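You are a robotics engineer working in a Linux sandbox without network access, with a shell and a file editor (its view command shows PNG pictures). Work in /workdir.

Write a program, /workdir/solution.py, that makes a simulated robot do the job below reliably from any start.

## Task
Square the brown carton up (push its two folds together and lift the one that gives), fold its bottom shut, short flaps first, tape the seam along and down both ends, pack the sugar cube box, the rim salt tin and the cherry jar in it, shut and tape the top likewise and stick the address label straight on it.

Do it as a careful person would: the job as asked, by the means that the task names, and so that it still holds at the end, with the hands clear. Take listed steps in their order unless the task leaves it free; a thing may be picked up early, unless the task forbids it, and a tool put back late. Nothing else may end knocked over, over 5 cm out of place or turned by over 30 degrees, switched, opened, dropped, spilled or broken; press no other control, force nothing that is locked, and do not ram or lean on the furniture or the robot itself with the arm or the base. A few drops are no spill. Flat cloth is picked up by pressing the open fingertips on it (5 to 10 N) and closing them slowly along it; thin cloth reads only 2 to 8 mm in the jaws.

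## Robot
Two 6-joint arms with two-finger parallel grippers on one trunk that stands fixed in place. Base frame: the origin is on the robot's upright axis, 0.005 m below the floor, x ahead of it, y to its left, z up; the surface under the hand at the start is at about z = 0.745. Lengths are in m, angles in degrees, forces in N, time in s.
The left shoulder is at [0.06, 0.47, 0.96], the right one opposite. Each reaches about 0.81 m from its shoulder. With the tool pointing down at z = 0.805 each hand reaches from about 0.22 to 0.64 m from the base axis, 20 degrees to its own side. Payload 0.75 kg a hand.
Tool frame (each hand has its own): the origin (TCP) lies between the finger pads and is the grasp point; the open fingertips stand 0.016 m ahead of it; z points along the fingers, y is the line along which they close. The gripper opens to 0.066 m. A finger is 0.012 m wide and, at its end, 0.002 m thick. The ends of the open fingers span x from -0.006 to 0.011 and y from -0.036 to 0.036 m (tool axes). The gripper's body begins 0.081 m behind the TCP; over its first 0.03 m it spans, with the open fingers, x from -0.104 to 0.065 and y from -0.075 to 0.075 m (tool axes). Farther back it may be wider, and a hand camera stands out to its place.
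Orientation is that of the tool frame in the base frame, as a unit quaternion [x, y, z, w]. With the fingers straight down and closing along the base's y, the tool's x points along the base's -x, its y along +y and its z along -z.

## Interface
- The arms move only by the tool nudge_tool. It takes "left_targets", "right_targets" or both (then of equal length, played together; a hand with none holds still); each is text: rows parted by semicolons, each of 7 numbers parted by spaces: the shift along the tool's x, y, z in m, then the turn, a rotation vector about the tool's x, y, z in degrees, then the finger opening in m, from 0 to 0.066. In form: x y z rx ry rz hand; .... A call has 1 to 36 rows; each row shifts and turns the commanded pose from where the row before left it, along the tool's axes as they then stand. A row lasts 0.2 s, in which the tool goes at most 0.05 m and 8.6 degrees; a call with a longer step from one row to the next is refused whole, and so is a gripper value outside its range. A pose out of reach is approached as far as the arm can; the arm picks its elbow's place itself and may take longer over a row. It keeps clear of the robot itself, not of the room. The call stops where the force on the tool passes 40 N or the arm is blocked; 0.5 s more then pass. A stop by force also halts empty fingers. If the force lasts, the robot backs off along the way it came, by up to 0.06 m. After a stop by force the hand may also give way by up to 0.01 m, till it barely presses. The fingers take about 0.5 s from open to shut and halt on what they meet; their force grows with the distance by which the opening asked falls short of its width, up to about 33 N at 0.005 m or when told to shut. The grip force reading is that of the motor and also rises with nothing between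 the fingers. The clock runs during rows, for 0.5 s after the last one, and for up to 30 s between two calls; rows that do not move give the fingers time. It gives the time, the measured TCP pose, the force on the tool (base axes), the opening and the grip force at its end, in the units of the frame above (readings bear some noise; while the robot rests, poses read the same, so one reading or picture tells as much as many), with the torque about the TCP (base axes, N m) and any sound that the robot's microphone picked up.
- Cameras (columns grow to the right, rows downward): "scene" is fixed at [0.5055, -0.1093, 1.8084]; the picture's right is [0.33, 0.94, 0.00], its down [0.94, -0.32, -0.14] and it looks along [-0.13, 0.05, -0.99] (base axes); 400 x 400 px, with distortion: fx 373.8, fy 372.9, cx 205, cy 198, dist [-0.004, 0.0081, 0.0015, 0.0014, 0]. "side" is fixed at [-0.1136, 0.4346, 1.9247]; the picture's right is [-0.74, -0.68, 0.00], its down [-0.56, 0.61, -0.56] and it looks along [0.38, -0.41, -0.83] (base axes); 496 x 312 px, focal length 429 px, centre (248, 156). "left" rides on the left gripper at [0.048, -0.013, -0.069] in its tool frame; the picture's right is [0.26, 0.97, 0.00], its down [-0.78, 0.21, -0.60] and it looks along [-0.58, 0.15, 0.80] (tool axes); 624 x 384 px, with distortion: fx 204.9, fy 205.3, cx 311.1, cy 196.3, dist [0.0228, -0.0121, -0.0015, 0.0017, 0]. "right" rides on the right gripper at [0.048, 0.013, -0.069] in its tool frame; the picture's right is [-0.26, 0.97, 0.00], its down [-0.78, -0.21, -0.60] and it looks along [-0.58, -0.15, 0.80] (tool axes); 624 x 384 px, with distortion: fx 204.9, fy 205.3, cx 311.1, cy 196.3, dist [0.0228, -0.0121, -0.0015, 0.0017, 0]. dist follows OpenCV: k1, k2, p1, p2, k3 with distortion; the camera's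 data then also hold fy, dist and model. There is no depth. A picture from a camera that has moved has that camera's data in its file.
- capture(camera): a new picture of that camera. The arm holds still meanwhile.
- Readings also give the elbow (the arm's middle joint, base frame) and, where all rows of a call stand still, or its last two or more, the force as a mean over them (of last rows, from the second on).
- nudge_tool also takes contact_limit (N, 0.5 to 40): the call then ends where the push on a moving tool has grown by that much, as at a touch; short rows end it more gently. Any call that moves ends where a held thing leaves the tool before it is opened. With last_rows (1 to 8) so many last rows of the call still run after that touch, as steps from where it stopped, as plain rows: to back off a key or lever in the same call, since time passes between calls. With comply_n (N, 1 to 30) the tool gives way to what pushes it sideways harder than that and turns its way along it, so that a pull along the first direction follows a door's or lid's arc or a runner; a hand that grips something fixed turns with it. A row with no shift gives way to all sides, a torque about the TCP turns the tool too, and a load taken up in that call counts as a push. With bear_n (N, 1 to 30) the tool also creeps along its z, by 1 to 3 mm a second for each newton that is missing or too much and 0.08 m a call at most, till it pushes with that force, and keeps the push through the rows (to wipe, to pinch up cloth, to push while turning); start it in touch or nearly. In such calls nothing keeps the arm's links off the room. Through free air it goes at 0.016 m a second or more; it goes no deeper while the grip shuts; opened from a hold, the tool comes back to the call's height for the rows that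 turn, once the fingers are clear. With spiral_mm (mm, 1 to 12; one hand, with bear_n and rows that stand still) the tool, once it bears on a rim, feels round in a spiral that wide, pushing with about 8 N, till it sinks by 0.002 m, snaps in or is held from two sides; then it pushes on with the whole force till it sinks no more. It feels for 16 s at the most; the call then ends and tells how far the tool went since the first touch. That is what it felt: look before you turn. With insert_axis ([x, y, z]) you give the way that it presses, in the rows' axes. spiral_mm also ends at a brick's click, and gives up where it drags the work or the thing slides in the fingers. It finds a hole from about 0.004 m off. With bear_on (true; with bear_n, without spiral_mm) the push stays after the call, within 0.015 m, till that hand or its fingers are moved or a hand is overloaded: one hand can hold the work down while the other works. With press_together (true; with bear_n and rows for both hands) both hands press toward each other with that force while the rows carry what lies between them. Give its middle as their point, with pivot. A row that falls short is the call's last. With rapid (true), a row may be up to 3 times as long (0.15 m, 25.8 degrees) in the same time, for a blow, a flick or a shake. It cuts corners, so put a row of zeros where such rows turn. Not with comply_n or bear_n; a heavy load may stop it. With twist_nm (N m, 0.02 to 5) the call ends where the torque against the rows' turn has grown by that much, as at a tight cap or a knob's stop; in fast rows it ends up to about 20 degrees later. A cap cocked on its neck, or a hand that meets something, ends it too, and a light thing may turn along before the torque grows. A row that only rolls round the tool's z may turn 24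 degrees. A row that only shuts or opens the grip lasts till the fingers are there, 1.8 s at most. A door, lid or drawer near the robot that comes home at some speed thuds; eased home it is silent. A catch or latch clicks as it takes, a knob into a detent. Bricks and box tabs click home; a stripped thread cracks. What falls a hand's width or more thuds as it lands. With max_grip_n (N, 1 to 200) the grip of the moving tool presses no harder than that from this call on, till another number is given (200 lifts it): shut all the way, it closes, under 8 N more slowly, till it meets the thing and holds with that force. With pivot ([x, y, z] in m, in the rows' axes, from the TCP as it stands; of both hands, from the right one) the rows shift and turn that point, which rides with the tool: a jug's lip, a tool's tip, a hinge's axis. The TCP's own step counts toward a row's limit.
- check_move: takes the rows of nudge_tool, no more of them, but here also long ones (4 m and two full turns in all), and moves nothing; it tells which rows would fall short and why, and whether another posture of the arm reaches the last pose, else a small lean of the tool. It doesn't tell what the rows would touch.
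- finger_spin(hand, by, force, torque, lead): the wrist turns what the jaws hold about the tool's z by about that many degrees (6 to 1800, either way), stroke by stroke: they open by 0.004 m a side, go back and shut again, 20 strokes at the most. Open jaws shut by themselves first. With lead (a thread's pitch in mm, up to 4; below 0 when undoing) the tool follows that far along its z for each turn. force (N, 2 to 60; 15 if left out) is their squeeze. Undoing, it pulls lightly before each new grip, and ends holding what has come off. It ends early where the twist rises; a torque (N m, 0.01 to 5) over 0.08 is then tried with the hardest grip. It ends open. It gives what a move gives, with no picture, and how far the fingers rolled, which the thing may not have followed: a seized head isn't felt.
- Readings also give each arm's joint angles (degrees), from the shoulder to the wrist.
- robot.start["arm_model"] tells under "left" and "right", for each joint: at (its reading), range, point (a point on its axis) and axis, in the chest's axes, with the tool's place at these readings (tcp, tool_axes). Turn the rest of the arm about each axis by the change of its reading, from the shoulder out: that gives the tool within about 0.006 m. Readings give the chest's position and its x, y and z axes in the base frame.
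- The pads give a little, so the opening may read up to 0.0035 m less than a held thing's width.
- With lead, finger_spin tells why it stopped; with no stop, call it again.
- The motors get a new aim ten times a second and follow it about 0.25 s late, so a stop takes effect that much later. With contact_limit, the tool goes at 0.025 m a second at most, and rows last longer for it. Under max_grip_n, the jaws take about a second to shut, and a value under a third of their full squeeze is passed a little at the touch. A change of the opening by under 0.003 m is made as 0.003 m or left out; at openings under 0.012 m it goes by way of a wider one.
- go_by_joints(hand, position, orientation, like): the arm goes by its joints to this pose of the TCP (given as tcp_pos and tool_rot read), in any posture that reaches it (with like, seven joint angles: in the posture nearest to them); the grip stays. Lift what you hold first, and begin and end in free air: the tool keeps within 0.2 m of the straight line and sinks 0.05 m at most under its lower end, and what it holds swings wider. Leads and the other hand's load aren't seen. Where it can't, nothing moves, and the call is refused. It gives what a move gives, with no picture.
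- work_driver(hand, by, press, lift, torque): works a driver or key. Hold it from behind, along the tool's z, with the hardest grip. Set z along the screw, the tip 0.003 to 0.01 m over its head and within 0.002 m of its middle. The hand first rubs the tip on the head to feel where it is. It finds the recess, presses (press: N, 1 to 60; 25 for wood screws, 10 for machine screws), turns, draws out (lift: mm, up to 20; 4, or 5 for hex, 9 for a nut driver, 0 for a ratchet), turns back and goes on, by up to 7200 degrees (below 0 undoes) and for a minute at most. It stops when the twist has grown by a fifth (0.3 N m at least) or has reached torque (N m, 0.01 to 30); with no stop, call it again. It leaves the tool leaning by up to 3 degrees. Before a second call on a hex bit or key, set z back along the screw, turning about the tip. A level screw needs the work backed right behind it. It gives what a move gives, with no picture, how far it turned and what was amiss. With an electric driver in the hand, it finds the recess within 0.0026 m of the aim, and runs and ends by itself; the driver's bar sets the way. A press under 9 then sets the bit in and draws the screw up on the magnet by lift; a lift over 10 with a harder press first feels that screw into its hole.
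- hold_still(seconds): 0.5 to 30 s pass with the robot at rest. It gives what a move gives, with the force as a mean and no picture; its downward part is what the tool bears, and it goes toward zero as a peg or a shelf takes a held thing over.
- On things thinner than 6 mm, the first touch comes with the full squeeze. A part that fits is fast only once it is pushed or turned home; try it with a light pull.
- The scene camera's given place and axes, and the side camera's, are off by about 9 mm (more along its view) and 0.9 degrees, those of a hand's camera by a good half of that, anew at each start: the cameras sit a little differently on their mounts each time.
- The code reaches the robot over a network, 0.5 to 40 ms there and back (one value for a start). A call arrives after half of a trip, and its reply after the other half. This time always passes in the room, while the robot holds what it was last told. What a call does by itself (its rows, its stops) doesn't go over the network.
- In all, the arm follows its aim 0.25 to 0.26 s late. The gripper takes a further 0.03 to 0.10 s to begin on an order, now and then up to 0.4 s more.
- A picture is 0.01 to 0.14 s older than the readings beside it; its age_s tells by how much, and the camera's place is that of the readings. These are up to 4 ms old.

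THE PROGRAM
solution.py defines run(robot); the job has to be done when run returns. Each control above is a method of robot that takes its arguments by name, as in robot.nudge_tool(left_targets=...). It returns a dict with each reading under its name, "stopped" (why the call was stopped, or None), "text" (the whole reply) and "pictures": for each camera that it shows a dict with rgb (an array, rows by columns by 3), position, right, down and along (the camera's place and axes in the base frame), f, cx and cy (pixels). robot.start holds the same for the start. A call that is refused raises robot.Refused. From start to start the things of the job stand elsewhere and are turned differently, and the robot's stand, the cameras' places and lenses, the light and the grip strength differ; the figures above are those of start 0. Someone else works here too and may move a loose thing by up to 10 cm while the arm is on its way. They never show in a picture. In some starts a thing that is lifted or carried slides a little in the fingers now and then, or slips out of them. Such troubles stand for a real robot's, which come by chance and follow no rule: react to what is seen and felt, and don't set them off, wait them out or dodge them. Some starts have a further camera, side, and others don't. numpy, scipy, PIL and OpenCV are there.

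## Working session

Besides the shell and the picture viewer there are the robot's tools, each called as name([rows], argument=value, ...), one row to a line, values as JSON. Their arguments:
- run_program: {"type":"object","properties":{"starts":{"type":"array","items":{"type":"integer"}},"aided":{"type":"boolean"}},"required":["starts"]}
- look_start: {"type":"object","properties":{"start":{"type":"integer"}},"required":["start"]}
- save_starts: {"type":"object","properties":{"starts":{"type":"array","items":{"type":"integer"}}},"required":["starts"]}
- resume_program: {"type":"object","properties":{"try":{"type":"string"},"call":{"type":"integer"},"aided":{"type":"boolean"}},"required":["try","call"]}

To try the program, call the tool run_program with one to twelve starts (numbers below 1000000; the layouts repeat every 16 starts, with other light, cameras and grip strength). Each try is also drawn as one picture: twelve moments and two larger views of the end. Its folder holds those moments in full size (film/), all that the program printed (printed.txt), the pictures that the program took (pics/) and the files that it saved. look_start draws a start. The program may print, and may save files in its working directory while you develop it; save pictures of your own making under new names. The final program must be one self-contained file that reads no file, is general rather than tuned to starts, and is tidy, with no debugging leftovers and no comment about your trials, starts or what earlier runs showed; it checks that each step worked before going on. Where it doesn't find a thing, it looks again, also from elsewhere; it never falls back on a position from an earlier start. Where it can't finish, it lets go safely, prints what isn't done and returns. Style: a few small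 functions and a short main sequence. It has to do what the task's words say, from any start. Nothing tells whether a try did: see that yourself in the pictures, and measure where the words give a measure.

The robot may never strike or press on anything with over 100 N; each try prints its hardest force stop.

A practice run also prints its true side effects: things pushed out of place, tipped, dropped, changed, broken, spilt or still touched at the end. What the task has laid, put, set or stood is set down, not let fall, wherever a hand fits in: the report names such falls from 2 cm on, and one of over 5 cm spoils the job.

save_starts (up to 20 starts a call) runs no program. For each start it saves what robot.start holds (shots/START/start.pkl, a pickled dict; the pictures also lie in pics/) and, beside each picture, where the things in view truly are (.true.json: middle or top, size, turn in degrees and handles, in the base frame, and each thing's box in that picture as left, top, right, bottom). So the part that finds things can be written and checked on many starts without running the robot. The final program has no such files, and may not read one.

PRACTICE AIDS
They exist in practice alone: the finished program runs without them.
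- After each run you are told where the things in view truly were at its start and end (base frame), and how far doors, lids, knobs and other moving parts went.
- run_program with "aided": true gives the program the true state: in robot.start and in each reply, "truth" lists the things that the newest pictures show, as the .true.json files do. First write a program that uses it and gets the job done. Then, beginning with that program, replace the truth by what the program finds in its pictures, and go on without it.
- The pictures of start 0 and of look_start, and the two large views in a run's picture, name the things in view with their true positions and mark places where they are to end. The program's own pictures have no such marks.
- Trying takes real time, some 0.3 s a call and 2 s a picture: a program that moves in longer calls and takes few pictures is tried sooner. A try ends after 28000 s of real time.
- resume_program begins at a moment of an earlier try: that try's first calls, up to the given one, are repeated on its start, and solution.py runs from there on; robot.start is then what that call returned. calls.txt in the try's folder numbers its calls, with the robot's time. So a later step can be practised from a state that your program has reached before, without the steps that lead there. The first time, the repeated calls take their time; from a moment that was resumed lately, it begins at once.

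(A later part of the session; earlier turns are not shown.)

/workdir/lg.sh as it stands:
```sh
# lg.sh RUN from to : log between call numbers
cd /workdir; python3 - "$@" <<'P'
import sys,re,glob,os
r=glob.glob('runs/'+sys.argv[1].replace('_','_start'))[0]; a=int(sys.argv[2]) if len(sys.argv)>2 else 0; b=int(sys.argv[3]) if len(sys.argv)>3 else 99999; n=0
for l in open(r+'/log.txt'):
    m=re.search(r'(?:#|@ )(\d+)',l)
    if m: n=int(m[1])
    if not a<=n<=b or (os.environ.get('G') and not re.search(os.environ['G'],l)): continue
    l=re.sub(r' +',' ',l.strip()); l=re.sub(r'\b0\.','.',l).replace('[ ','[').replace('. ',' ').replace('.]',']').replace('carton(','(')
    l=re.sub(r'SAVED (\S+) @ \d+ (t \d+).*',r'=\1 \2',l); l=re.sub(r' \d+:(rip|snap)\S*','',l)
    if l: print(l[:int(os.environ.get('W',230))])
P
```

resume_program(try="152_start310", call=870, aided=true)

```text
start 310: the program ran to its end; ended at 1735 s after 76 calls; force stops 0; side effects: none; picture: runs/157_start310/film.png
truly, at the start (base frame, m): brown carton middle [0.332, -0.089, 0.751], turned -99.0 degrees; sugar cube box middle [0.272, 0.153, 0.767], turned -134.0 degrees; brown carton inside top [0.283, -0.082, 0.838], turned -99.0 degrees; rim salt tin middle [0.368, 0.335, 0.767], turned 2.0 degrees; cherry jar middle [0.362, 0.087, 0.78], turned 25.0 degrees; address label middle [0.496, 0.127, 0.825], turned -114.0 degrees; brown carton left bottom flap middle [0.244, -0.04, 0.758], turned to 0.0 degrees (shut 90.0, open 0.0); brown carton front bottom flap middle [0.235, -0.074, 0.751], turned to 0.0 degrees (shut 90.0, open 0.0); brown carton left wall middle [0.338, -0.055, 0.758], turned to 2.0 degrees (shut 90.0, open 0.0); brown carton back bottom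 flap middle [0.209, -0.242, 0.761], turned to 0.0 degrees (shut 90.0, open 0.0); brown carton back wall middle [0.306, -0.257, 0.761], turned to 178.0 degrees (shut 90.0, open 0.0); brown carton left top flap middle [0.431, -0.069, 0.758], turned to 0.0 degrees (shut 90.0, open 0.0); brown carton front top flap middle [0.43, -0.104, 0.751], turned to 0.0 degrees (shut 90.0, open 0.0); label feeder middle [0.519, 0.116, 0.787], turned -114.0 degrees; brown carton right wall middle [0.301, -0.292, 0.754], turned to 2.0 degrees (shut 90.0, open 0.0); brown carton back top flap middle [0.404, -0.272, 0.761], turned to 0.0 degrees (shut 90.0, open 0.0)
truly, at the end (base frame, m): brown carton middle [0.466, -0.186, 0.807], turned -60.0 degrees; address label middle [0.496, 0.127, 0.825], turned -114.0 degrees; brown carton left top flap middle [0.349, -0.16, 0.859], turned to 90.0 degrees (shut 90.0, open 0.0); brown carton left wall middle [0.328, -0.123, 0.807], turned to 91.9 degrees (shut 90.0, open 0.0); red tape gun middle [0.414, -0.599, 0.779], turned 13.0 degrees; brown carton front top flap middle [0.429, -0.208, 0.863], turned to 90.3 degrees (shut 90.0, open 0.0); brown carton back top flap middle [0.351, -0.247, 0.863], turned to 90.2 degrees (shut 90.0, open 0.0); brown carton right top flap middle [0.431, -0.295, 0.859], turned to 90.0 degrees (shut 90.0, open 0.0); brown carton right wall middle [0.451, -0.333, 0.807], turned to 91.9 degrees (shut 90.0, open 0.0); brown carton back wall middle [0.313, -0.269, 0.807], turned to 88.1 degrees (shut 90.0, open 0.0); label feeder middle [0.519, 0.116, 0.787], turned -114.0 degrees
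truly, parts that move: brown carton left bottom flap turns from 90 (shut) to 0 (open) degrees: 0 at the start, 0 to 0 on the way, 0 at the end; brown carton front bottom flap turns from 90 (shut) to 0 (open) degrees: 0 at the start, 0 to 0 on the way, 0 at the end; brown carton left wall turns from 90 (shut) to 0 (open) degrees: 2 at the start, 2 to 91.9 on the way, 91.9 at the end; brown carton back bottom flap turns from 90 (shut) to 0 (open) degrees: 0 at the start, 0 to 0 on the way, 0 at the end; brown carton back wall turns from 90 (shut) to 0 (open) degrees: 178 at the start, 88.1 to 178 on the way, 88.1 at the end; brown carton left top flap turns from 90 (shut) to 0 (open) degrees: 0 at the start, 0 to 90 on the way, 90 at the end; brown carton front top flap turns from 90 (shut) to 0 (open) degrees: 0 at the start, 0 to 90.3 on the way, 90.3 at the end; brown carton right wall turns from 90 (shut) to 0 (open) degrees: 2 at the start, 2 to 91.9 on the way, 91.9 at the end
```

```bash
cd /workdir; W=200 G='gun hits|roller|tail|FAIL|plan run' sh lg.sh 157_310 0 2000; grep -o "[0-9]*:[a-z+]\{3,\}" runs/157_start310/log.txt | tr '\n' ' '
```

```text
plan run_tape 0s room 13 [(.390 -.231 -60) 118 0]
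#896 roller rigid [65 7 69] 79 true [62 -5 70] 80.8 out 0 lag [2 - 10] w21.9 tz -.01
#909 roller rigid [-117 7 65] 79 true [-119 -5 70] 80.6 out 1 lag [3 2 7] w21.9 tz .02
#916 roller rigid [-127 1 20] 19 true [-139 -10 2] 26.4 out 2 lag [-4 -3 -2] w23.1 tz .49
tail -1 .43
tail -1 .48
tail 1 .49
tail 1 .53
893:rip+rip 894:snap+rip+rip 906:rip+rip+rip+rip+rip 914:rip 917:snap 
```

```bash
cd /workdir && wc -l src/*.py && cat src/50_tape.py
```

```text
  429 src/10_core.py
  171 src/20_view.py
  149 src/22_things.py
   60 src/25_eyes.py
  182 src/28_cell.py
  105 src/30_plan.py
  253 src/40_carton.py
  199 src/45_flaps.py
  137 src/50_tape.py
  185 src/60_pack.py
   57 src/70_label.py
   47 src/90_main.py
 1974 total


# ---------------------------------------------------------------- the tape gun

GUN_GRASP = tips([-0.033, -0.019, 0.015], 0, 56, 180)
GUN_PADS, GUN_HUB = (-0.033, 0, 0.015), ring(0.038, 0.053, 0.036, 0.008, 100)
GUN_BALLS = np.array([(0.01, 0, 0.029, 0), (-0.14, -0.019, 0.029, 0.018), (-0.1, -0.019, 0.029, 0.018),
                      (0.11, -0.025, 0.029, 0.028), (0.14, -0.051, 0.012, 0.013), (0.14, -0.051, 0.046, 0.013),
                      *((*point, 0.031) for point in ring(0.027, 0.029, 0.033, 0.008, 6))])
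TAPED = [(line(-0.11, 0.11, 0, SHUT), line(-0.11, 0.11, y, SHUT), WARM, 0.25) for y in (-0.05, 0.05)]
ROLLER, ON_WALL, ON_TOP = shift(0.14, -0.051, 0.029), LONG + 0.0125, SHUT + 0.012
SHOVES = (90, 0), (90, 180), (60, 180)


def shove_gun(rig, gun, end, dip, roll, lean=0, edge=0.0):
    """Slides the tape gun over the table by its handle, and leans it over an edge that lies so far to its left."""
    right, grasp = rig.right, tips([-0.072 if gun.tipped else -0.052, -0.019, 0.018], 0, dip, roll)

    def route():
        poses = [between(gun.pose, end, share) @ turn(X, share * lean, edge * Y) for share in (0.25, 0.5, 0.75, 1)]
        return [pose @ grasp for pose in (*poses, poses[-1] @ shift(z=0.06), shift(z=0.09) @ poses[-1] @ shift(z=0.06))]

    rig.stand(apply(end, [(0.033, 0.008, 0), (-0.04, 0.008, 0)]))
    right.grip = opening = OPEN if gun.tipped else 0.05
    rig.enter({right: [shift(z=0.15) @ gun.pose @ grasp, gun.pose @ grasp, *route()]})
    rig.confirm(right, gun)
    rig.move({right: [gun.pose @ shift(z=0.05) @ grasp, gun.pose @ grasp]})
    rig.jaws(right, 0)
    rig.holds(right, 0.015, 0.038, gun.name)
    rig.move({right: route()[:4]}, step=0.008, degrees=2)
    rig.jaws(right, opening)
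    rig.move({right: route()[4:]}, step=0.015)


def topplings(gun):
    """The options of shove_gun that lean a tipped tape gun so far that it settles a quarter turn on."""
    lean, edge = ((48, -0.048), (80, -0.101))[gun.tipped - 1]
    return [(gun, gun.pose @ shift(y=0.07), dip, roll, lean, edge) for dip, roll in SHOVES]


def hold_gun(arm, seat):
    """Notes that a hand holds the tape gun at a pose in the tool's frame."""
    arm.held, arm.load = seat, (0.42, np.c_[apply(seat, GUN_BALLS[:, :3]), GUN_BALLS[:, 3]])


def check_gun(rig):
    """Measures how the tape gun has slid and swung in the fingers, by the outline of its roll's red hub."""
    right = rig.right
    rig.holds(right, 0.015, 0.028, "tape gun")
    for view in rig.look(right):
        view.figure = np.clip((view.tone - view.camera.card) @ RED / 0.5, 0, 1.1)
        fits = []
        for rough in (-10, 0, 10, 20):
            def seat(numbers):
                return inverse(GUN_GRASP) @ shift(*numbers[:3]) @ turn(Y, rough + numbers[3], GUN_PADS)

            numbers, hits = fit_edges([view], lambda trial: apply(right.pose @ seat(trial), GUN_HUB),
                                      np.array([0.01, 0.004, 0.01, 10]), (36, 24, 14, 8, 5, 4))
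            fits.append((hits, np.hypot(numbers[0] / 2, numbers[2]), seat(numbers * (1, 0, 1, 1))))
        hits, slid, seat = max(fits, key=lambda fit: fit[0])
        require(hits > 14 and slid < 0.012, "the tape gun has slipped in the fingers")
        hold_gun(right, seat)


def take_gun(rig, gun):
    """Lifts the tape gun by its handle, close to the roll."""
    right = rig.right
    right.grip = 0.045
    rig.enter({right: [gun.pose @ shift(-0.03, 0, 0.15) @ GUN_GRASP, gun.pose @ GUN_GRASP]})
    rig.confirm(right, gun)
    rig.move({right: [gun.pose @ shift(z=0.07) @ GUN_GRASP, gun.pose @ GUN_GRASP]})
    rig.settle(right)
    rig.jaws(right, 0)
    rig.holds(right, 0.015, 0.028, gun.name)
    right.cargo, right.taken = gun, right.q
    hold_gun(right, inverse(GUN_GRASP))
    rig.move({right: [gun.pose @ shift(z=0.09) @ GUN_GRASP]}, step=0.008)
    check_gun(rig)


def return_gun(cell):
    gun = cell.things["gun"]
    cell.find(gun, [], gun.pose[:3, 3], 0.1, [cell.right])
    put_right(cell, gun, shove_gun, topplings, [cell.right])
    if np.any(np.greater(apart(gun.pose, cell.gun_home), (0.025, 12))):
        perform(cell, remove, removals(gun, cell.gun_home), cell.besides(gun))
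        gun.pose = cell.gun_home
        cell.confirm(cell.right, gun)


def roller_at(frame, seat, x, z, angle, push_x=0.0, push_z=0.0):
    """The hand's pose that has the gun's roller at (x, z) of the carton with its handle at an angle from the way it goes,
    allowing for how the grip gives under the roller's push."""
    handle = -heading(0, angle)
    roller = shift(x, 0, z)
    roller[:3, :3] = np.column_stack([-handle, np.cross(Y, handle), -Y])
    hand, push = roller @ inverse(seat @ ROLLER), np.array([push_x, 0, push_z])
    pads = apply(hand, (0, 0, 0.012))
    torque = np.cross(roller[:3, 3] - pads, push) @ hand[:3, 0]
    return frame @ shift(*0.002 * push) @ turn(hand[:3, 0], 20 * torque, pads) @ hand


def run_tape(rig, frame, angle, aside):
    """Rolls tape up the far end wall, along the seam and down the near one, and cuts it. The left hand holds the carton."""
    left, right = rig.arms
    low = max(0.015, ROBOT_BASE[1][2] - 0.031 - frame[2, 3])
    onto = [(0.16, 0.12, 100), (0.155, 0.045, angle), (ON_WALL, 0.045, angle)]
    up = [*((ON_WALL, z, angle, -4.5) for z in (0.045, 0.012, 0.048)), (ON_WALL, ON_TOP, angle - 8, -3),
          (0.114, ON_TOP + 0.004, 96), (0.104, ON_TOP, 85, 0, -6), (0.06, ON_TOP, 80, 0, -6)]
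    along = [(0.05, ON_TOP, 80, 0, -6), (-0.122, ON_TOP, 80, 0, -6)]
    down = [(-0.122, ON_TOP, 78), (-0.13, ON_TOP, 45), (-0.141, 0.064, 22), (-0.142, 0.042, 17),
            (-ON_WALL, 0.042, 17, 4.3), (-ON_WALL, low, 22, 4.5)]
    cut = [(-0.142, low, 40), (-0.15, 0, 65), (-0.165, -0.015, 75)]

    def route(stages):
        return [roller_at(frame, right.held, *stage) for stage in stages]

    rig.enter({right: route(onto + up + along + down + cut)})
    check_gun(rig)
    rig.move({right: route(onto)})
    rig.leave(0.1 * (right.goal[2] - PUSHING_ELBOW))
    rig.bear(left, 18)
    rig.move({right: route(up)}, step=0.005, degrees=2.5)
    rig.bear(left, 0)
    holds = [frame @ tips([x, 0.066, 0.06], -35, 32, -30) for x in (-0.03, -0.05, -0.07)]
    left.grip, beside = 0.0, next((hold for hold in holds if left.postures(hold @ shift(z=0.006))), holds[-1])
    rig.move({left: [shift(z=0.025) @ left.aim, shift(z=0.02) @ beside, beside]})
    rig.bear(left, 22)
    for stages in (along, down):
        check_gun(rig)
        rig.move({right: route(stages)}, step=0.005, degrees=2.5)
    rig.leave(0.05 * (right.goal[2] - PUSHING_ELBOW) + 0.011)
    away = frame @ shift(*-0.075 * heading(-aside)) @ inverse(frame) @ route(cut)[-1]
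    rig.move({right: [*route(cut), away]}, step=0.006, degrees=3)
    rig.move({right: [shift(z=0.06) @ away, *route([(-0.17, 0.11, 75), (0.05, 0.12, 80)])]}, step=0.015)
    rig.bear(left, 0)
    rig.move({left: [shift(z=0.03) @ beside @ shift(z=-0.03)]})
```

```bash
cd /workdir && cat par.sh po.sh && cat tmp/p.py | head -60 && cat dev/ends.py
```

```text
cd /workdir; P=$1; shift; L=${@:-0 1 2 3 4 5 6 7 8 9 10 11 12 13 14 15 23 25 31 33 41 58}; rm -f tmp/o_*.txt; echo $L | tr ' ' '\n' | xargs -P2 -I{} sh -c "python3 $P {} > tmp/o_{}.txt 2>&1"; for k in $L; do cat tmp/o_$k.txt; done
cd /workdir; grep -v "^$" tmp/o.txt | python3 -c "
import sys,re
for blk in sys.stdin.read().split('== ')[1:]:
    k=blk.split()[0]; out=[]
    for it in re.split(r'[;\n]',blk[len(k):]):
        it=it.strip(); m=[int(x) for x in re.findall(r'=(-?\d+)',it)]; t=re.findall(r' (\d+)s ',it)
        if (m and min(m)<${1:-6}) or it.startswith(('FAIL','NO','OK','!')) or 'drag' in it or 'Error' in it or (t and int(t[0])>25): out.append(re.sub(r'\b0\.','.',it)[:130])
    print(k,'; '.join(out))"
exec(open('dev/off.py').read())
_lg=Cell.let_go
def lg(s,*a): print('!RETRY',end='; '); _lg(s,*a)
Cell.let_go=lg
for k in map(int,sys.argv[1:]):
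    c=dry(k); print('\n==',k,end=' '); t0=time.time()
    try:
        for _,*fs in JOB:
            for f in fs: attempt(c,f)
        print('OK %d'%(time.time()-t0))
    except Failed as e: print('FAIL',e,[x.name for x in traceback.extract_tb(e.__traceback__)][1:])
import sys,glob,json,os,re,numpy as np,cv2
from scipy import ndimage
def pics(run): return sorted(((int(os.path.basename(f).split('_')[0]),f) for f in glob.glob('/workdir/runs/%s/pics/*.png'%run)))
def triples(run):
    P=pics(run); nm=[f.split('_')[-1][:-4] for n,f in P]
    return [(i,P[i][0],P[i][1],P[i+1][1],P[i+2][1]) for i in range(20,len(P)-2) if nm[i:i+3]==['left','right','scene']],P,nm
def crop(f,p=None,w=210,h=150,k=1.25):
    im=cv2.imread(f); d=json.load(open(f[:-3]+'json')); R=np.array([d['right'],d['down'],d['along']])
    side=1 if 'left' in f else -1
    v=np.array([-.12*.37-.048,.013*side,.37+.069]); T=np.array([[.26*side,.97,0],[-.78,.21*side,-.6],[-.58,.15*side,.8]]); c=T@v
    u=c[:2]/c[2]*205+(311,196); up=-R@np.array([0,0,1.]); c2=c-.01*up; dv=c2[:2]/c2[2]*205+(311,196)-u
    M=cv2.getRotationMatrix2D(tuple(u),np.degrees(np.arctan2(dv[0],-dv[1])),k); M[:,2]+=np.array([w/2,h*.55])-u
    return cv2.warpAffine(im,M,(w,h),flags=cv2.INTER_CUBIC)
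if __name__=='__main__':
    b=sys.argv[1]; rows=[]
    for k in map(int,sys.argv[2:]):
        run='%s_start%d'%(b,k); T,P,nm=triples(run)
        taped=[t for t in T if nm[t[0]-3:t[0]]==['right']*3]
        row=[]
        for t in (taped[0],T[-1]):
            for f in t[2:4]:
                im=crop(f,w=200,h=200,k=.95 if t is taped[0] else 1.15); cv2.putText(im,'%d #%d'%(k,t[1]),(2,12),0,.4,(0,255,0)); row.append(im)
        rows.append(np.hstack(row))
    rows+=[0*rows[0]]*(len(rows)%2)
    cv2.imwrite('/workdir/tmp/ends.png',np.vstack([np.hstack(rows[i:i+2]) for i in range(0,len(rows),2)]))
```

```bash
cd /workdir && (sh par.sh tmp/p.py > tmp/o.txt 2>&1 &) ; cat src/10_core.py
```

```text
"""Erects a flat carton, tapes its bottom, packs three goods, tapes its top and labels it."""
import contextlib
import copy
import itertools
from functools import cached_property

import cv2
import numpy as np
from numpy.lib.stride_tricks import sliding_window_view
from scipy.optimize import least_squares
from scipy.spatial.transform import Rotation

X, Y, Z = np.eye(3)
OPEN = 0.066
CLEAR = 1.16


class Failed(Exception):
    """A step did not work."""


class Cramped(Failed):
    """A motion was not begun, for lack of room."""


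def require(condition, complaint):
    if not condition:
        raise Failed(complaint)


# ---------------------------------------------------------------- geometry

def unit(v):
    return np.asarray(v, float) / np.linalg.norm(v)


def shift(x=0.0, y=0.0, z=0.0):
    pose = np.eye(4)
    pose[:3, 3] = x, y, z
    return pose


def turn(axis, degrees, about=(0.0, 0.0, 0.0)):
    pose = np.eye(4)
    pose[:3, :3] = cv2.Rodrigues(unit(axis) * np.radians(degrees))[0]
    pose[:3, 3] = about - pose[:3, :3] @ about
    return pose


def twist(six):
    """The pose given by a shift and a rotation vector."""
    pose = shift(*six[:3])
    pose[:3, :3] = cv2.Rodrigues(np.array(six[3:], float))[0]
    return pose


def place(x, y, z, yaw):
    return shift(x, y, z) @ turn(Z, yaw)


def inverse(pose):
    return np.linalg.inv(pose)


def apply(pose, points):
    return np.asarray(points, float) @ pose[:3, :3].T + pose[:3, 3]


def rotvec(pose):
    return Rotation.from_matrix(pose[:3, :3]).as_rotvec()


def yaw_of(pose):
    return np.degrees(np.arctan2(pose[1, 0], pose[0, 0]))


def roll_of(pose):
    return np.degrees(np.arctan2(pose[2, 1], pose[2, 2]))


def heading(yaw, dip=0.0):
    """Unit vector with this bearing that points so many degrees below level."""
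    yaw, dip = np.radians([yaw, dip])
    return np.array([np.cos(yaw) * np.cos(dip), np.sin(yaw) * np.cos(dip), -np.sin(dip)])


def tool(point, yaw, dip, roll=0.0):
    """Tool pose whose fingers point along heading(yaw, dip); at roll 0 they close level."""
    return shift(*point) @ turn(Z, yaw) @ turn(Y, 90 + dip) @ turn(Z, roll)


def tips(point, yaw, dip, roll=0.0):
    """As tool, but the point is where the fingertips end."""
    return tool(point, yaw, dip, roll) @ shift(z=-0.016)


def between(a, b, share):
    pose = a @ twist(np.r_[0, 0, 0, rotvec(inverse(a) @ b) * share])
    pose[:3, 3] = a[:3, 3] + share * (b[:3, 3] - a[:3, 3])
    return pose


def alike(pose, other):
    """A level pose, turned half round if that brings it nearer to another."""
    return pose @ turn(Z, 180 * (pose[:3, 0] @ other[:3, 0] < 0))


def apart(a, b):
    """Distance and angle between two poses."""
    step = inverse(a) @ b
    return np.linalg.norm(step[:3, 3]), np.degrees(np.linalg.norm(rotvec(step)))


def divide(starts, routes, step, degrees):
    """Cuts routes of equal length into the same number of short straight steps."""
    fine = [[] for _ in routes]
    for goals in zip(*routes):
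        count = 1 + int(max(max(np.divide(apart(a, b), (step, degrees))) for a, b in zip(starts, goals)))
        for poses, a, b in zip(fine, starts, goals):
            poses += [between(a, b, (i + 1) / count) for i in range(count)]
        starts = goals
    return fine


def grid(*axes):
    return np.stack(np.meshgrid(*axes, indexing="ij"), -1).reshape(-1, len(axes))


def around(pose, xs, ys, yaws=(0,)):
    """Poses shifted and turned from a pose in all these ways, the nearest first."""
    changes = sorted(grid(xs, ys, yaws), key=lambda change: np.linalg.norm(change * (1, 1, 0.003)))
    return [shift(x, y) @ turn(Z, yaw, pose[:3, 3]) @ pose for x, y, yaw in changes]


def span(reach, pitch):
    return np.arange(-reach, reach + pitch / 2, pitch)


# ---------------------------------------------------------------- arms

UPPER_ARM, FOREARM, HAND = np.array([0.05955, 0.0, 0.3]), 0.3, 0.1997
JOINT_LOW = np.radians([-170, -98, 12, -171, -101, -171])
JOINT_HIGH = np.radians([170, 69.5, 161, 171, 122, 171])
PUSHING_ELBOW = np.radians(52)
FRICTION = np.radians([0.17, 1.12, 0.55, 0.2, 0.25, 0.2])
SAG = np.radians([0, 0.2, 0.125, 0.8, 0.45, 0])
STIFFNESS = np.array([160.0, 230.0, 400.0, 72.0, 110.0, 20.0])
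FINGER_BALLS = np.array([(side * x, radius, z, radius) for side in (-1, 1) for x, z, radius in
                         ((0.005, 0.014, 0.002), (0.007, -0.004, 0.005), (0.01, -0.024, 0.009), (0.017, -0.054, 0.014))])
HAND_BALLS = [(x, y, -0.09, 0.015) for x in (-0.01, 0.01) for y in (-0.06, -0.03, 0.03, 0.06)] + [
    (0.054, -0.013, -0.084, 0.015), (0.054, 0.013, -0.084, 0.015), (-0.085, 0, -0.117, 0.03),
    (-0.005, 0, -0.125, 0.033), (-0.005, 0, -0.165, 0.033), (0, 0, -0.2, 0.035)]
NO_LOAD = 0.0, np.zeros((1, 4))


def spin(axis, angle):
    c, s = np.cos(angle), np.sin(angle)
    return np.array([[[1, 0, 0], [0, c, -s], [0, s, c]],
                     [[c, 0, s], [0, 1, 0], [-s, 0, c]],
                     [[c, -s, 0], [s, c, 0], [0, 0, 1]]][axis])


class Arm:
    """Kinematics and servo model of one arm. Joint angles are true ones: reading plus offset.

    Its load is a mass and balls (x, y, z, radius) in the tool's frame, the first at the centre of gravity."""

    def __init__(self, side, start):
        self.side = side
        self.signs = np.array([-1, 1, 1, -1, 1, -1]) if side == "left" else np.ones(6)
        self.shoulder = np.add(start["chest position"], start["arm_model"][side]["point"][1])
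        self.offset = np.zeros(6)
        self.load, self.cargo, self.held, self.taken = NO_LOAD, None, None, None
        self.grip = OPEN
        self.read(start)
        self.restart()

    def read(self, reply):
        self.reading = np.radians(np.delete(reply[self.side + "_joint angles"], 2)) * self.signs
        self.width = reply[self.side + "_grip_width"]
        self.force = np.array(reply[self.side + "_wrist_force"])

    def restart(self):
        self.sent, self.goal = self.fk(self.reading), self.reading.copy()
        self.drift, self.push = np.zeros(6), np.zeros(3)

    @property
    def q(self):
        return self.goal + self.offset

    @property
    def aim(self):
        return self.fk(self.q)

    @property
    def pose(self):
        return self.fk(self.reading + self.offset)

    @property
    def lag(self):
        return (self.aim - self.pose)[:3, 3]

    @property
    def lost_load(self):
        return self.load is not NO_LOAD and self.width < self.grip + 0.005

    def chain(self, q):
        """Tool pose, a point on each joint's axis, and the axes."""
        waist = spin(2, q[0])
        elbow = self.shoulder + waist @ spin(1, q[1]) @ UPPER_ARM
        fore = waist @ spin(1, q[1] + q[2] - np.pi / 2)
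        wrist = elbow + FOREARM * fore[:, 0]
        hand = fore @ spin(0, q[3]) @ spin(1, q[4])
        pose = shift(*(wrist + HAND * hand[:, 0]))
        pose[:3, :3] = hand @ spin(0, q[5]) @ spin(1, np.pi / 2)
        points = np.array([self.shoulder, self.shoulder, elbow, wrist, wrist, wrist])
        return pose, points, np.array([Z, waist[:, 1], waist[:, 1], fore[:, 0], hand[:, 1], hand[:, 0]])

    def fk(self, q):
        return self.chain(q)[0]

    def balls(self, q):
        """Balls that fill the forearm, the hand and its load."""
        pose, points, _ = self.chain(q)
        finger = FINGER_BALLS + (0, self.grip / 2, 0, 0)
        balls = np.vstack([finger, finger * (1, -1, 1, 1), HAND_BALLS, self.load[1]])
        forearm = np.linspace(points[3], points[2], 8)[1:5]
        return np.r_[np.c_[apply(pose, balls[:, :3]), balls[:, 3]], np.c_[forearm, [0.028] * 4]]

    def leeway(self, path):
        """About how far the hand could stray from a path before a joint reached its end or the wrist came straight."""
        q = np.array(path) - self.offset
        bend = np.min(q[:, 4] * np.sign(q[0, 4])) - 0.06
        return min(0.2 * np.min([q - JOINT_LOW, JOINT_HIGH - q]), 0.2 * bend,
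                   1 - np.cos((q[:, 2].min() - JOINT_LOW[2]) / 2))

    def postures(self, pose):
        """The joint angles that give a pose, with the wrist bent either way."""
        wrist = pose[:3, 3] - HAND * pose[:3, 2] - self.shoulder
        out, span, upper = np.hypot(*wrist[:2]), np.linalg.norm(wrist), np.linalg.norm(UPPER_ARM)
        if not 0.1 < span < upper + FOREARM:
            return []
        lean = np.arctan2(out, wrist[2]) - np.arccos((upper ** 2 + span ** 2 - FOREARM ** 2) / (2 * upper * span))
        a, b = np.arctan2(wrist[1], wrist[0]), lean - np.arctan2(UPPER_ARM[0], UPPER_ARM[2])
        c = (np.arctan2(out - upper * np.sin(lean), wrist[2] - upper * np.cos(lean)) - b) % (2 * np.pi)
        m = (spin(2, a) @ spin(1, b + c - np.pi / 2)).T @ pose[:3, :3] @ spin(1, -np.pi / 2)
        both = np.array([[a, b, c, np.arctan2(s * m[1, 0], -s * m[2, 0]), s * np.arccos(np.clip(m[0, 0], -1, 1)),
                          np.arctan2(s * m[0, 1], s * m[0, 2])] for s in (1, -1)])
        return [q for q in both if np.all((q - self.offset > JOINT_LOW) & (q - self.offset < JOINT_HIGH))]

    def ik(self, pose, near=None):
        """The posture for a pose that continues from `near`; None if there is none."""
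        near = self.q if near is None else near
        return next((q for q in self.postures(pose) if abs(q[3] - near[3]) < np.pi / 2 and abs(q[5] - near[5]) < 2), None)

    def follows(self, q, route):
        """Whether the arm can go along the whole route from posture q."""
        for pose in divide([self.fk(q)], [route], 0.05, 12)[0]:
            q = self.ik(pose, q)
            if q is None:
                return False
        return True

    def entry(self, route):
        """The nearest posture from which the whole route can be followed."""
        for q in sorted(self.postures(route[0]), key=lambda q: np.abs(q - self.q).sum()):
            if self.follows(q, route):
                return q
        raise Failed("the %s arm does not reach" % self.side)

    def climb(self, q, height):
        """Postures that take the hand from q straight up to a height, with the wrist held stiff."""
        path = [q]
        for _ in range(25):
            pose, points, axes = self.chain(path[-1])
            rise = min(height - min(pose[2, 3], points[3, 2]), 0.035)
            if rise < 0.005:
                break
            rates = np.cross(axes[:3], pose[:3, 3] - points[:3])
            change = np.linalg.solve(rates @ rates.T + 0.001 * np.eye(3), rates @ Z * rise)
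            path.append(np.clip(path[-1] + np.r_[change, 0, 0, 0], JOINT_LOW + self.offset, JOINT_HIGH + self.offset))
        return path

    def order(self, q):
        """The pose to command so that the joints come to rest at q despite friction and weight."""
        pose, points, axes = self.chain(q)
        elbow, wrist = points[2], points[3]
        links = [(0.79, 0.25 * self.shoulder + 0.75 * elbow, 2), (0.73, 0.38 * elbow + 0.62 * wrist, 3),
                 (0.67, apply(pose, [-0.01, 0, -0.114]), 6)]

        def torque(mass, centre, joints=6):
            return 9.81 * mass * np.sum(np.cross(points - centre, Z) * axes, 1) * (np.arange(6) < joints)

        self.drift = np.clip(self.drift + (q - self.q) / np.radians(0.1), -1, 1)
        self.goal = q - self.offset
        strain = torque(self.load[0], apply(pose, self.load[1][0, :3])) - np.cross(axes, pose[:3, 3] - points) @ self.push
        sag = SAG * sum(torque(*link) for link in links) + strain / STIFFNESS
        return self.fk(np.minimum(self.goal + self.drift * FRICTION - sag, JOINT_HIGH + 0.007))

    def rows(self, order, count):
        """Rows of nudge_tool that take the commanded pose to `order`."""
        start, rows = self.sent, []
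        for i in range(count):
            step = inverse(self.sent) @ between(start, order, (i + 1) / count)
            rows.append(" ".join("%.6f" % v for v in (*step[:3, 3], *np.degrees(rotvec(step)), self.grip)))
            self.sent = self.sent @ step
        return rows


class Rig:
    """Both arms, moved in true base coordinates."""

    def __init__(self, robot):
        self.robot = robot
        self.arms = self.left, self.right = Arm("left", robot.start), Arm("right", robot.start)

    def note(self, reply):
        for arm in self.arms:
            arm.read(reply)
        return reply

    def wait(self):
        self.note(self.robot.hold_still(seconds=0.5))

    def send(self, paths, gently=False, **options):
        """Has the robot run joint paths together, gently in slow, short bursts. False if it stops short."""
        rows, burst = {arm: [] for arm in paths}, 3 if gently else 36
        for i in range(max(map(len, paths.values()))):
            goals = {arm: path[min(i, len(path) - 1)] for arm, path in paths.items()}
            swing = max(np.abs(q - arm.q).max() for arm, q in goals.items()) / np.radians(10)
            orders = {arm: arm.order(q) for arm, q in goals.items()}
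            count = 1 + int(max(swing, *(max(np.divide(apart(arm.sent, orders[arm]), (0.049, 8.5))) for arm in paths)))
            for arm in paths:
                rows[arm] += arm.rows(orders[arm], count * (1 + gently))
        for i in range(0, max(map(len, rows.values())), burst):
            targets = {arm.side + "_targets": ";".join(rows[arm][i:i + burst]) for arm in paths}
            reply = self.note(self.robot.nudge_tool(**targets, **options))
            if reply["stopped"] or "out of reach" in reply["text"]:
                return False
        return True

    def play(self, paths, **options):
        """Runs joint paths together. After a stop, which mere friction can cause, it goes on gently while it gets on."""
        stalls = []
        while not self.send(paths, bool(stalls), **options):
            paths = {arm: paths.get(arm, [arm.q]) for arm in self.arms}
            for arm in self.arms:
                self.resync(arm)
            require(not any(arm.lost_load for arm in paths), "something has slipped out of the fingers")
            headway = max(np.argmin(np.abs(np.subtract(path, arm.q)).sum(1)) for arm, path in paths.items())
            stalls.append(headway < 1 + all(arm.goal[2] > PUSHING_ELBOW for arm in paths))
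            require(sum(stalls) < 4, "a move was cut short")
            paths = {arm: path[min(headway, len(path) - 1):] for arm, path in paths.items()}

    def jump(self, arm, q):
        """Lets the robot find its own way to a posture. False if it finds none."""
        before = arm.goal, arm.drift
        pose = arm.order(q)
        try:
            self.note(self.robot.go_by_joints(hand=arm.side, position=pose[:3, 3].tolist(),
                                              orientation=Rotation.from_matrix(pose[:3, :3]).as_quat().tolist(),
                                              like=np.insert(np.degrees(arm.goal) * arm.signs, 2, 0).tolist()))
        except self.robot.Refused:
            arm.goal, arm.drift = before
            return False
        arm.sent = pose
        return True

    def resync(self, arm):
        """Makes the commanded pose known, where the arm now stands."""
        push = arm.push
        arm.restart()
        self.jump(arm, arm.q)
        if push.any():
            arm.push = push
            self.send({arm: [arm.q]})

    def trace(self, routes, step, degrees):
        """Joint paths that take each tool along straight lines through its list of poses."""
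        paths = {arm: [arm.q] for arm in routes}
        for arm, poses in zip(routes, divide([arm.aim for arm in routes], list(routes.values()), step, degrees)):
            for pose in poses:
                paths[arm].append(arm.ik(pose, paths[arm][-1]))
                if paths[arm][-1] is None:
                    raise Failed("the %s arm does not reach" % arm.side)
        return {arm: path[1:] + path[-1:] for arm, path in paths.items()}

    def move(self, routes, step=0.01, degrees=5.0):
        self.play(self.trace(routes, step, degrees))

    def swing(self, goals, degrees=6.0):
        """Takes each arm to its joint angles by turning all joints evenly."""
        count = 1 + int(max(np.abs(q - arm.q).max() for arm, q in goals.items()) / np.radians(degrees))
        self.play({arm: [*np.linspace(arm.q, q, count + 1)[1:], q] for arm, q in goals.items()})

    def rise(self, *arms, height=CLEAR):
        self.play({arm: arm.climb(arm.q, height) for arm in arms})

    def park(self, arm):
        """Takes a hand out of the other's way."""
        self.rise(arm)
        self.swing({arm: arm.q * (0, 1, 1, 1, 1, 1)})

    def enter(self, routes, height=CLEAR):
        """Brings each hand to the first pose of its route, in a posture that suits all of it."""
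        self.descend({arm: arm.entry(route) for arm, route in routes.items()}, height)

    def descend(self, goals, height=CLEAR):
        """Takes each arm to its joint angles from above."""
        self.rise(*goals, height=height)
        descents = {arm: arm.climb(q, height)[::-1] for arm, q in goals.items()}
        for arm, path in descents.items():
            if path[0][4] * arm.q[4] > 0.05 or not self.jump(arm, path[0]):
                self.swing({arm: path[0]})
        self.play(descents)

    def settle(self, arm):
        """Makes up for what a hand has come to rest beside its aim."""
        require(arm.lag[2] > -0.015, "the fingers have landed on something")
        self.move({arm: [shift(*arm.lag[:2]) @ arm.aim]})

    def jaws(self, arm, width, force=200):
        arm.grip = width
        self.play({arm: [arm.q] * 3}, max_grip_n=force)

    def bear(self, arm, newtons):
        """Has a hand press down where it stands, until told otherwise."""
        for arm.push in np.linspace(arm.push, -newtons * Z, 3)[1:]:
            self.move({arm: [arm.aim]})
```

```bash
cd /workdir && cat src/45_flaps.py src/90_main.py
```

```text
# ---------------------------------------------------------------- folding the flaps

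def on_flap(inward, angle, reach, along, gap):
    """A point a gap outside the flap that folds along `inward`, when that is folded by an angle."""
    cos, sin = np.cos(np.radians(angle)), np.sin(np.radians(angle))
    hinge = -inward * (0.122, 0.087, 0) + Z * (0.056 if inward[1] else 0.0515) + along * np.abs(np.cross(Z, inward))
    return hinge + reach * (sin * inward + cos * Z) + gap * (sin * Z - cos * inward)


def crease_short_flaps(rig, frame, fold, roll):
    """Folds both short flaps in by an angle and lets them spring back. With a roll, the right hand pushes with a pad."""
    left, right = rig.arms
    left.grip, right.grip = OPEN, 0.05 if roll else 0.0

    def left_tips(angle, gap):
        return tips(on_flap(X, angle, 0.064, 0, gap + 0.003), 0, np.interp(angle, (0, 30, 70), (3, 21, 55)))

    def right_tips(angle, gap):
        side = 0.002 if roll else np.interp(angle, (0, 90), (0.012, 0.003))
        reach = np.interp(angle, (0, 60), (0.068, 0.061))
        return shift(-right.grip / 2) @ tips(on_flap(-X, angle, reach, 0, gap + side), 0, 90, roll)

    def routes(stages):
        return {left: [frame @ left_tips(*stage) for stage in stages],
                right: [frame @ right_tips(*stage) for stage in stages]}

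    folding = routes([(0, 0.022), *((angle, 0) for angle in range(0, fold + 1, 10))])
    rig.enter(folding)
    rig.move(folding, step=0.008)
    rig.move(routes([(angle, 0) for angle in range(fold, fold // 3, -12)]), step=0.008)
    rig.move({left: [shift(z=0.01) @ left.aim @ shift(z=-0.06)], right: [shift(z=0.07) @ right.aim]}, step=0.02)


def press_front_flap(rig, frame, along):
    """Presses the front flap down with the right hand, which begins at some place along it and ends clear of the left."""
    def press(angle, gap=0.002):
        reach, aside = np.interp(angle, (40, 70), (0.071, 0.062)), np.interp(angle, (70, 80), (along, 0.05))
        return frame @ tips(on_flap(Y, angle, reach, aside, gap), 90, np.interp(angle, (0, 60, 80, 90), (45, 60, 60, 80)))

    right, route = rig.right, [press(0, 0.04), *map(press, range(0, 91, 10))]
    right.grip = 0.03
    rig.enter({right: route}, frame[2, 3] + 0.19)
    rig.move({right: route})


def press_back_flap(rig, frame):
    """Presses the back flap down with the left hand, which stays astride the seam and relieves the right."""
    left = rig.left
    route = [frame @ tips(on_flap(-Y, angle, 0.065, -0.048, gap), -28, 40) @ shift(y=-0.034)
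             for angle, gap in ((25, 0.03), *((angle, 0.004) for angle in range(30, 91, 10)))]
    left.grip = OPEN
    rig.enter({left: route}, frame[2, 3] + 0.19)
    rig.move({left: route})
    rig.bear(left, 8)
    rig.rise(rig.right)


def fold_long_flaps(rig, frame):
    """Folds the long flaps over the short ones, which the right hand holds down meanwhile."""
    left, right = rig.arms
    pinch = [frame @ shift(x, 0.087, 0.056) @ turn(X, angle) @ tips([0, 0, 0.06], 0, 12)
             for x, angle in ((-0.17, 0), *((-0.09, angle) for angle in range(0, 71, 10)))]
    wedge = [frame @ shift(0.065, y, z) @ turn(X, 30) @ tips([0, 0, 0], 0, 51, -90) @ shift(y=0.019)
             for y, z in ((0.027, 0.19), (0.027, 0.047), (0.013, 0.097), (0.013, 0.19))]
    left.grip, right.grip = 0.05, 0.036
    rig.enter({left: pinch}, frame[2, 3] + 0.1)
    rig.move({left: pinch[1:2]})
    rig.jaws(left, 0)
    rig.holds(left, 0.0005, 0.008, "flap")
    rig.enter({right: wedge}, frame[2, 3] + 0.19)
    rig.move({right: wedge[1:2]})
    rig.move({left: pinch[1:6]}, step=0.008, degrees=4)
    rig.move({right: wedge[2:]})
    rig.move({left: pinch[6:]}, step=0.008, degrees=4)
    press_front_flap(rig, frame, -0.07)
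    rig.jaws(left, 0.02)
    rig.move({left: [left.aim @ shift(z=-0.07)]})
    press_back_flap(rig, frame)


def bring_carton(cell, yaws, work):
    """Slides the carton to the handiest place at one of these angles with room for some work on it, unless it has that.

    If one slide does not get it there, it is taken half of the way first."""
    carton = cell.carton

    def ways(end, share):
        return [(carton, between(carton.pose, end, share), corner, dip, aslant)
                for corner in (1, -1) for dip, aslant in ((9, 45), (35, 45), (9, 25), (30, 25), (45, 30), (45, 18))]

    def work_on_the_carton(rig, end, share):
        rig.fill(apply(end, carton.points))
        work(rig, carton.at(end))
        rig.also(slide, ways(end, share))

    for least, worth in ((0.005, (0.015, 5)), (0.001, (0.008, 3)), *[(-0.003, (0.004, 2))] * 3):
        turned = min(yaws) - 6 < yaw_of(carton.pose) < max(yaws) + 6
        if turned and possible(cell, work, [(carton,)], cell.besides(carton), least):
            return carton
        try:
            end, share = make_room(cell, work_on_the_carton, itertools.product(work_places(carton, yaws), [1]))
        except Cramped:
            end, share = make_room(cell, work_on_the_carton, itertools.product(work_places(carton, yaws), [0.5]))
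        if np.any(np.greater(apart(carton.pose, end), worth)):
            _, carton.pose, *_ = perform(cell, slide, ways(end, share), cell.besides(carton))
            cell.locate(carton)
        elif least < 0:
            return carton
    raise Cramped("the carton does not slide to where there is room")


def creasings(carton):
    """The options for each pass over the short flaps. An untaped carton gets a gentle one first."""
    passes = ((30, (90, -90)), (110, [0]))[SHUT in carton.ends:]
    return [[(carton.frame, fold, roll) for roll in rolls] for fold, rolls in passes]


def room_to_crease(rig, carton):
    """Counts the room for creasing a carton that may come to stand a little turned."""
    for yaw in (4, -4):
        for options in creasings(carton.at(carton.pose @ turn(Z, yaw)))[::-1]:
            rig.also(crease_short_flaps, options)


def crease(cell):
    """Folds the short flaps at the carton's upper end."""
    carton = cell.carton
    for i in range(len(creasings(carton))):
        if not possible(cell, crease_short_flaps, creasings(carton)[i], cell.besides(carton), -0.001):
            bring_carton(cell, ACROSS, room_to_crease)
        perform(cell, crease_short_flaps, creasings(carton)[i], cell.besides(carton))
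        cell.locate(carton)


def tapings(carton):
    return itertools.product([carton.frame], (118, 106), (0, 15, 30))


def room_to_tape(rig, *way):
    """Counts the room for taping with a gun that may droop in the fingers."""
    for droop in (18, 0):
        hold_gun(rig.right, inverse(GUN_GRASP) @ turn(Y, droop, GUN_PADS))
        run_tape(rig, *way)


def place_for_taping(cell):
    """Brings the carton to where it can be shut, and taped even if the shutting shifts it a little."""
    def close(rig, carton):
        fold_long_flaps(rig, carton.frame)
        for stray in (np.eye(4), place(0.004, 0.012, 0, 4)):
            room_to_tape(rig, carton.frame @ stray, 106, 15)

    bring_carton(cell, ASLANT, close)


def shut(cell):
    """Folds the long flaps down; the left hand stays on them."""
    carton = cell.carton
    fold_long_flaps(cell, carton.frame)
    cell.locate(Carton(carton.pose, 0, carton.ends[0], SHUT), arms=[cell.right])


def flaps_down(left):
    """Whether the left hand bears on flaps that lie flat."""
    return left.push.any() and -0.012 < left.lag[2] < 0.009


def taped(cell):
    """Looks whether tape runs along the seam and down both ends."""
    def face_far_end(rig, yaw):
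        rig.enter({rig.right: [carton.pose @ tool((LONG, 0, 0.08), yaw, 48) @ shift(z=-0.37)]})
        rig.leave(rig.right.leeway([rig.right.q]))

    carton = cell.locate(cell.carton)
    perform(cell, face_far_end, zip((135, 125, 115, 108)), cell.besides())
    ends = (cell.views[0], -1), (*cell.look(cell.right), 1)
    return cell.shows(TAPED) and min(tape_tail(view, carton, end, z) for view, end in ends for z in (0.03, 0.046)) > 0.1


def tape(cell):
    """Tapes the seam. Unless the flaps are held down where that can be done, the carton is first placed and shut anew."""
    carton, gun = cell.carton, cell.things["gun"]
    if not (flaps_down(cell.left) and possible(cell, room_to_tape, tapings(carton), cell.besides(carton, gun), -0.004)):
        cell.let_go(cell.left)
        if taped(cell):
            return
        place_for_taping(cell)
        press_front_flap(cell, carton.frame, 0.05)
        press_back_flap(cell, carton.frame)
        cell.locate(carton, arms=[cell.right])
        require(flaps_down(cell.left), "the flaps do not go down")
    put_right(cell, gun, shove_gun, topplings, [cell.right])
    free(cell, gun, take_gun, lambda moved: [(moved,)])
    take_gun(cell, gun)
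    perform(cell, run_tape, tapings(carton), cell.besides(carton, gun))
    cell.put_back(cell.right)
    require(taped(cell), "the tape does not run along the seam and down both ends")


# ---------------------------------------------------------------- the job

JOB = [("square the carton up", square_up),
       ("fold its bottom shut", stand_on_end, crease, place_for_taping, shut),
       ("tape the bottom", tape),
       ("pack the goods", turn_upright, pack_one, pack_one, pack_one),
       ("fold the top shut", crease, place_for_taping, shut),
       ("tape the top", tape),
       ("stick the label on", label),
       ("put the tape gun back", return_gun)]


def recover(cell, arms):
    """Lets go after a mishap, and looks for whatever has slipped out of a hand and for the carton."""
    losses = {arm: np.r_[arm.pose[:2, 3], arm.cargo.pose[2, 3]] for arm in arms if arm.lost_load}
    cell.let_go(*arms)
    require(all(arm.load is NO_LOAD for arm in arms), "a hand cannot set its load down")
    for arm, below in losses.items():
        cell.find(arm.cargo, [], below, 0.2, arms)
    cell.locate(cell.carton, arms=arms)


def attempt(cell, step):
    """Tries a step up to five times, letting go and looking again in between. If room was short, it makes do with less."""
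    cell.daring = 0.0
    for _ in range(4):
        try:
            return step(cell)
        except Failed as trouble:
            cell.daring += 0.002 * isinstance(trouble, Cramped)
        recover(cell, [cell.right] if step is tape else cell.arms[::-1])
    step(cell)


def run(robot):
    cell, remaining = Cell(robot), list(JOB)
    try:
        survey(cell)
        while remaining:
            for step in remaining[0][1:]:
                attempt(cell, step)
            remaining.pop(0)
    except (Failed, robot.Refused) as trouble:
        print("Stopped because %s. Not done: %s." % (trouble, ", ".join(words for words, *_ in remaining)))
    cell.let_go(cell.right, cell.left)
```

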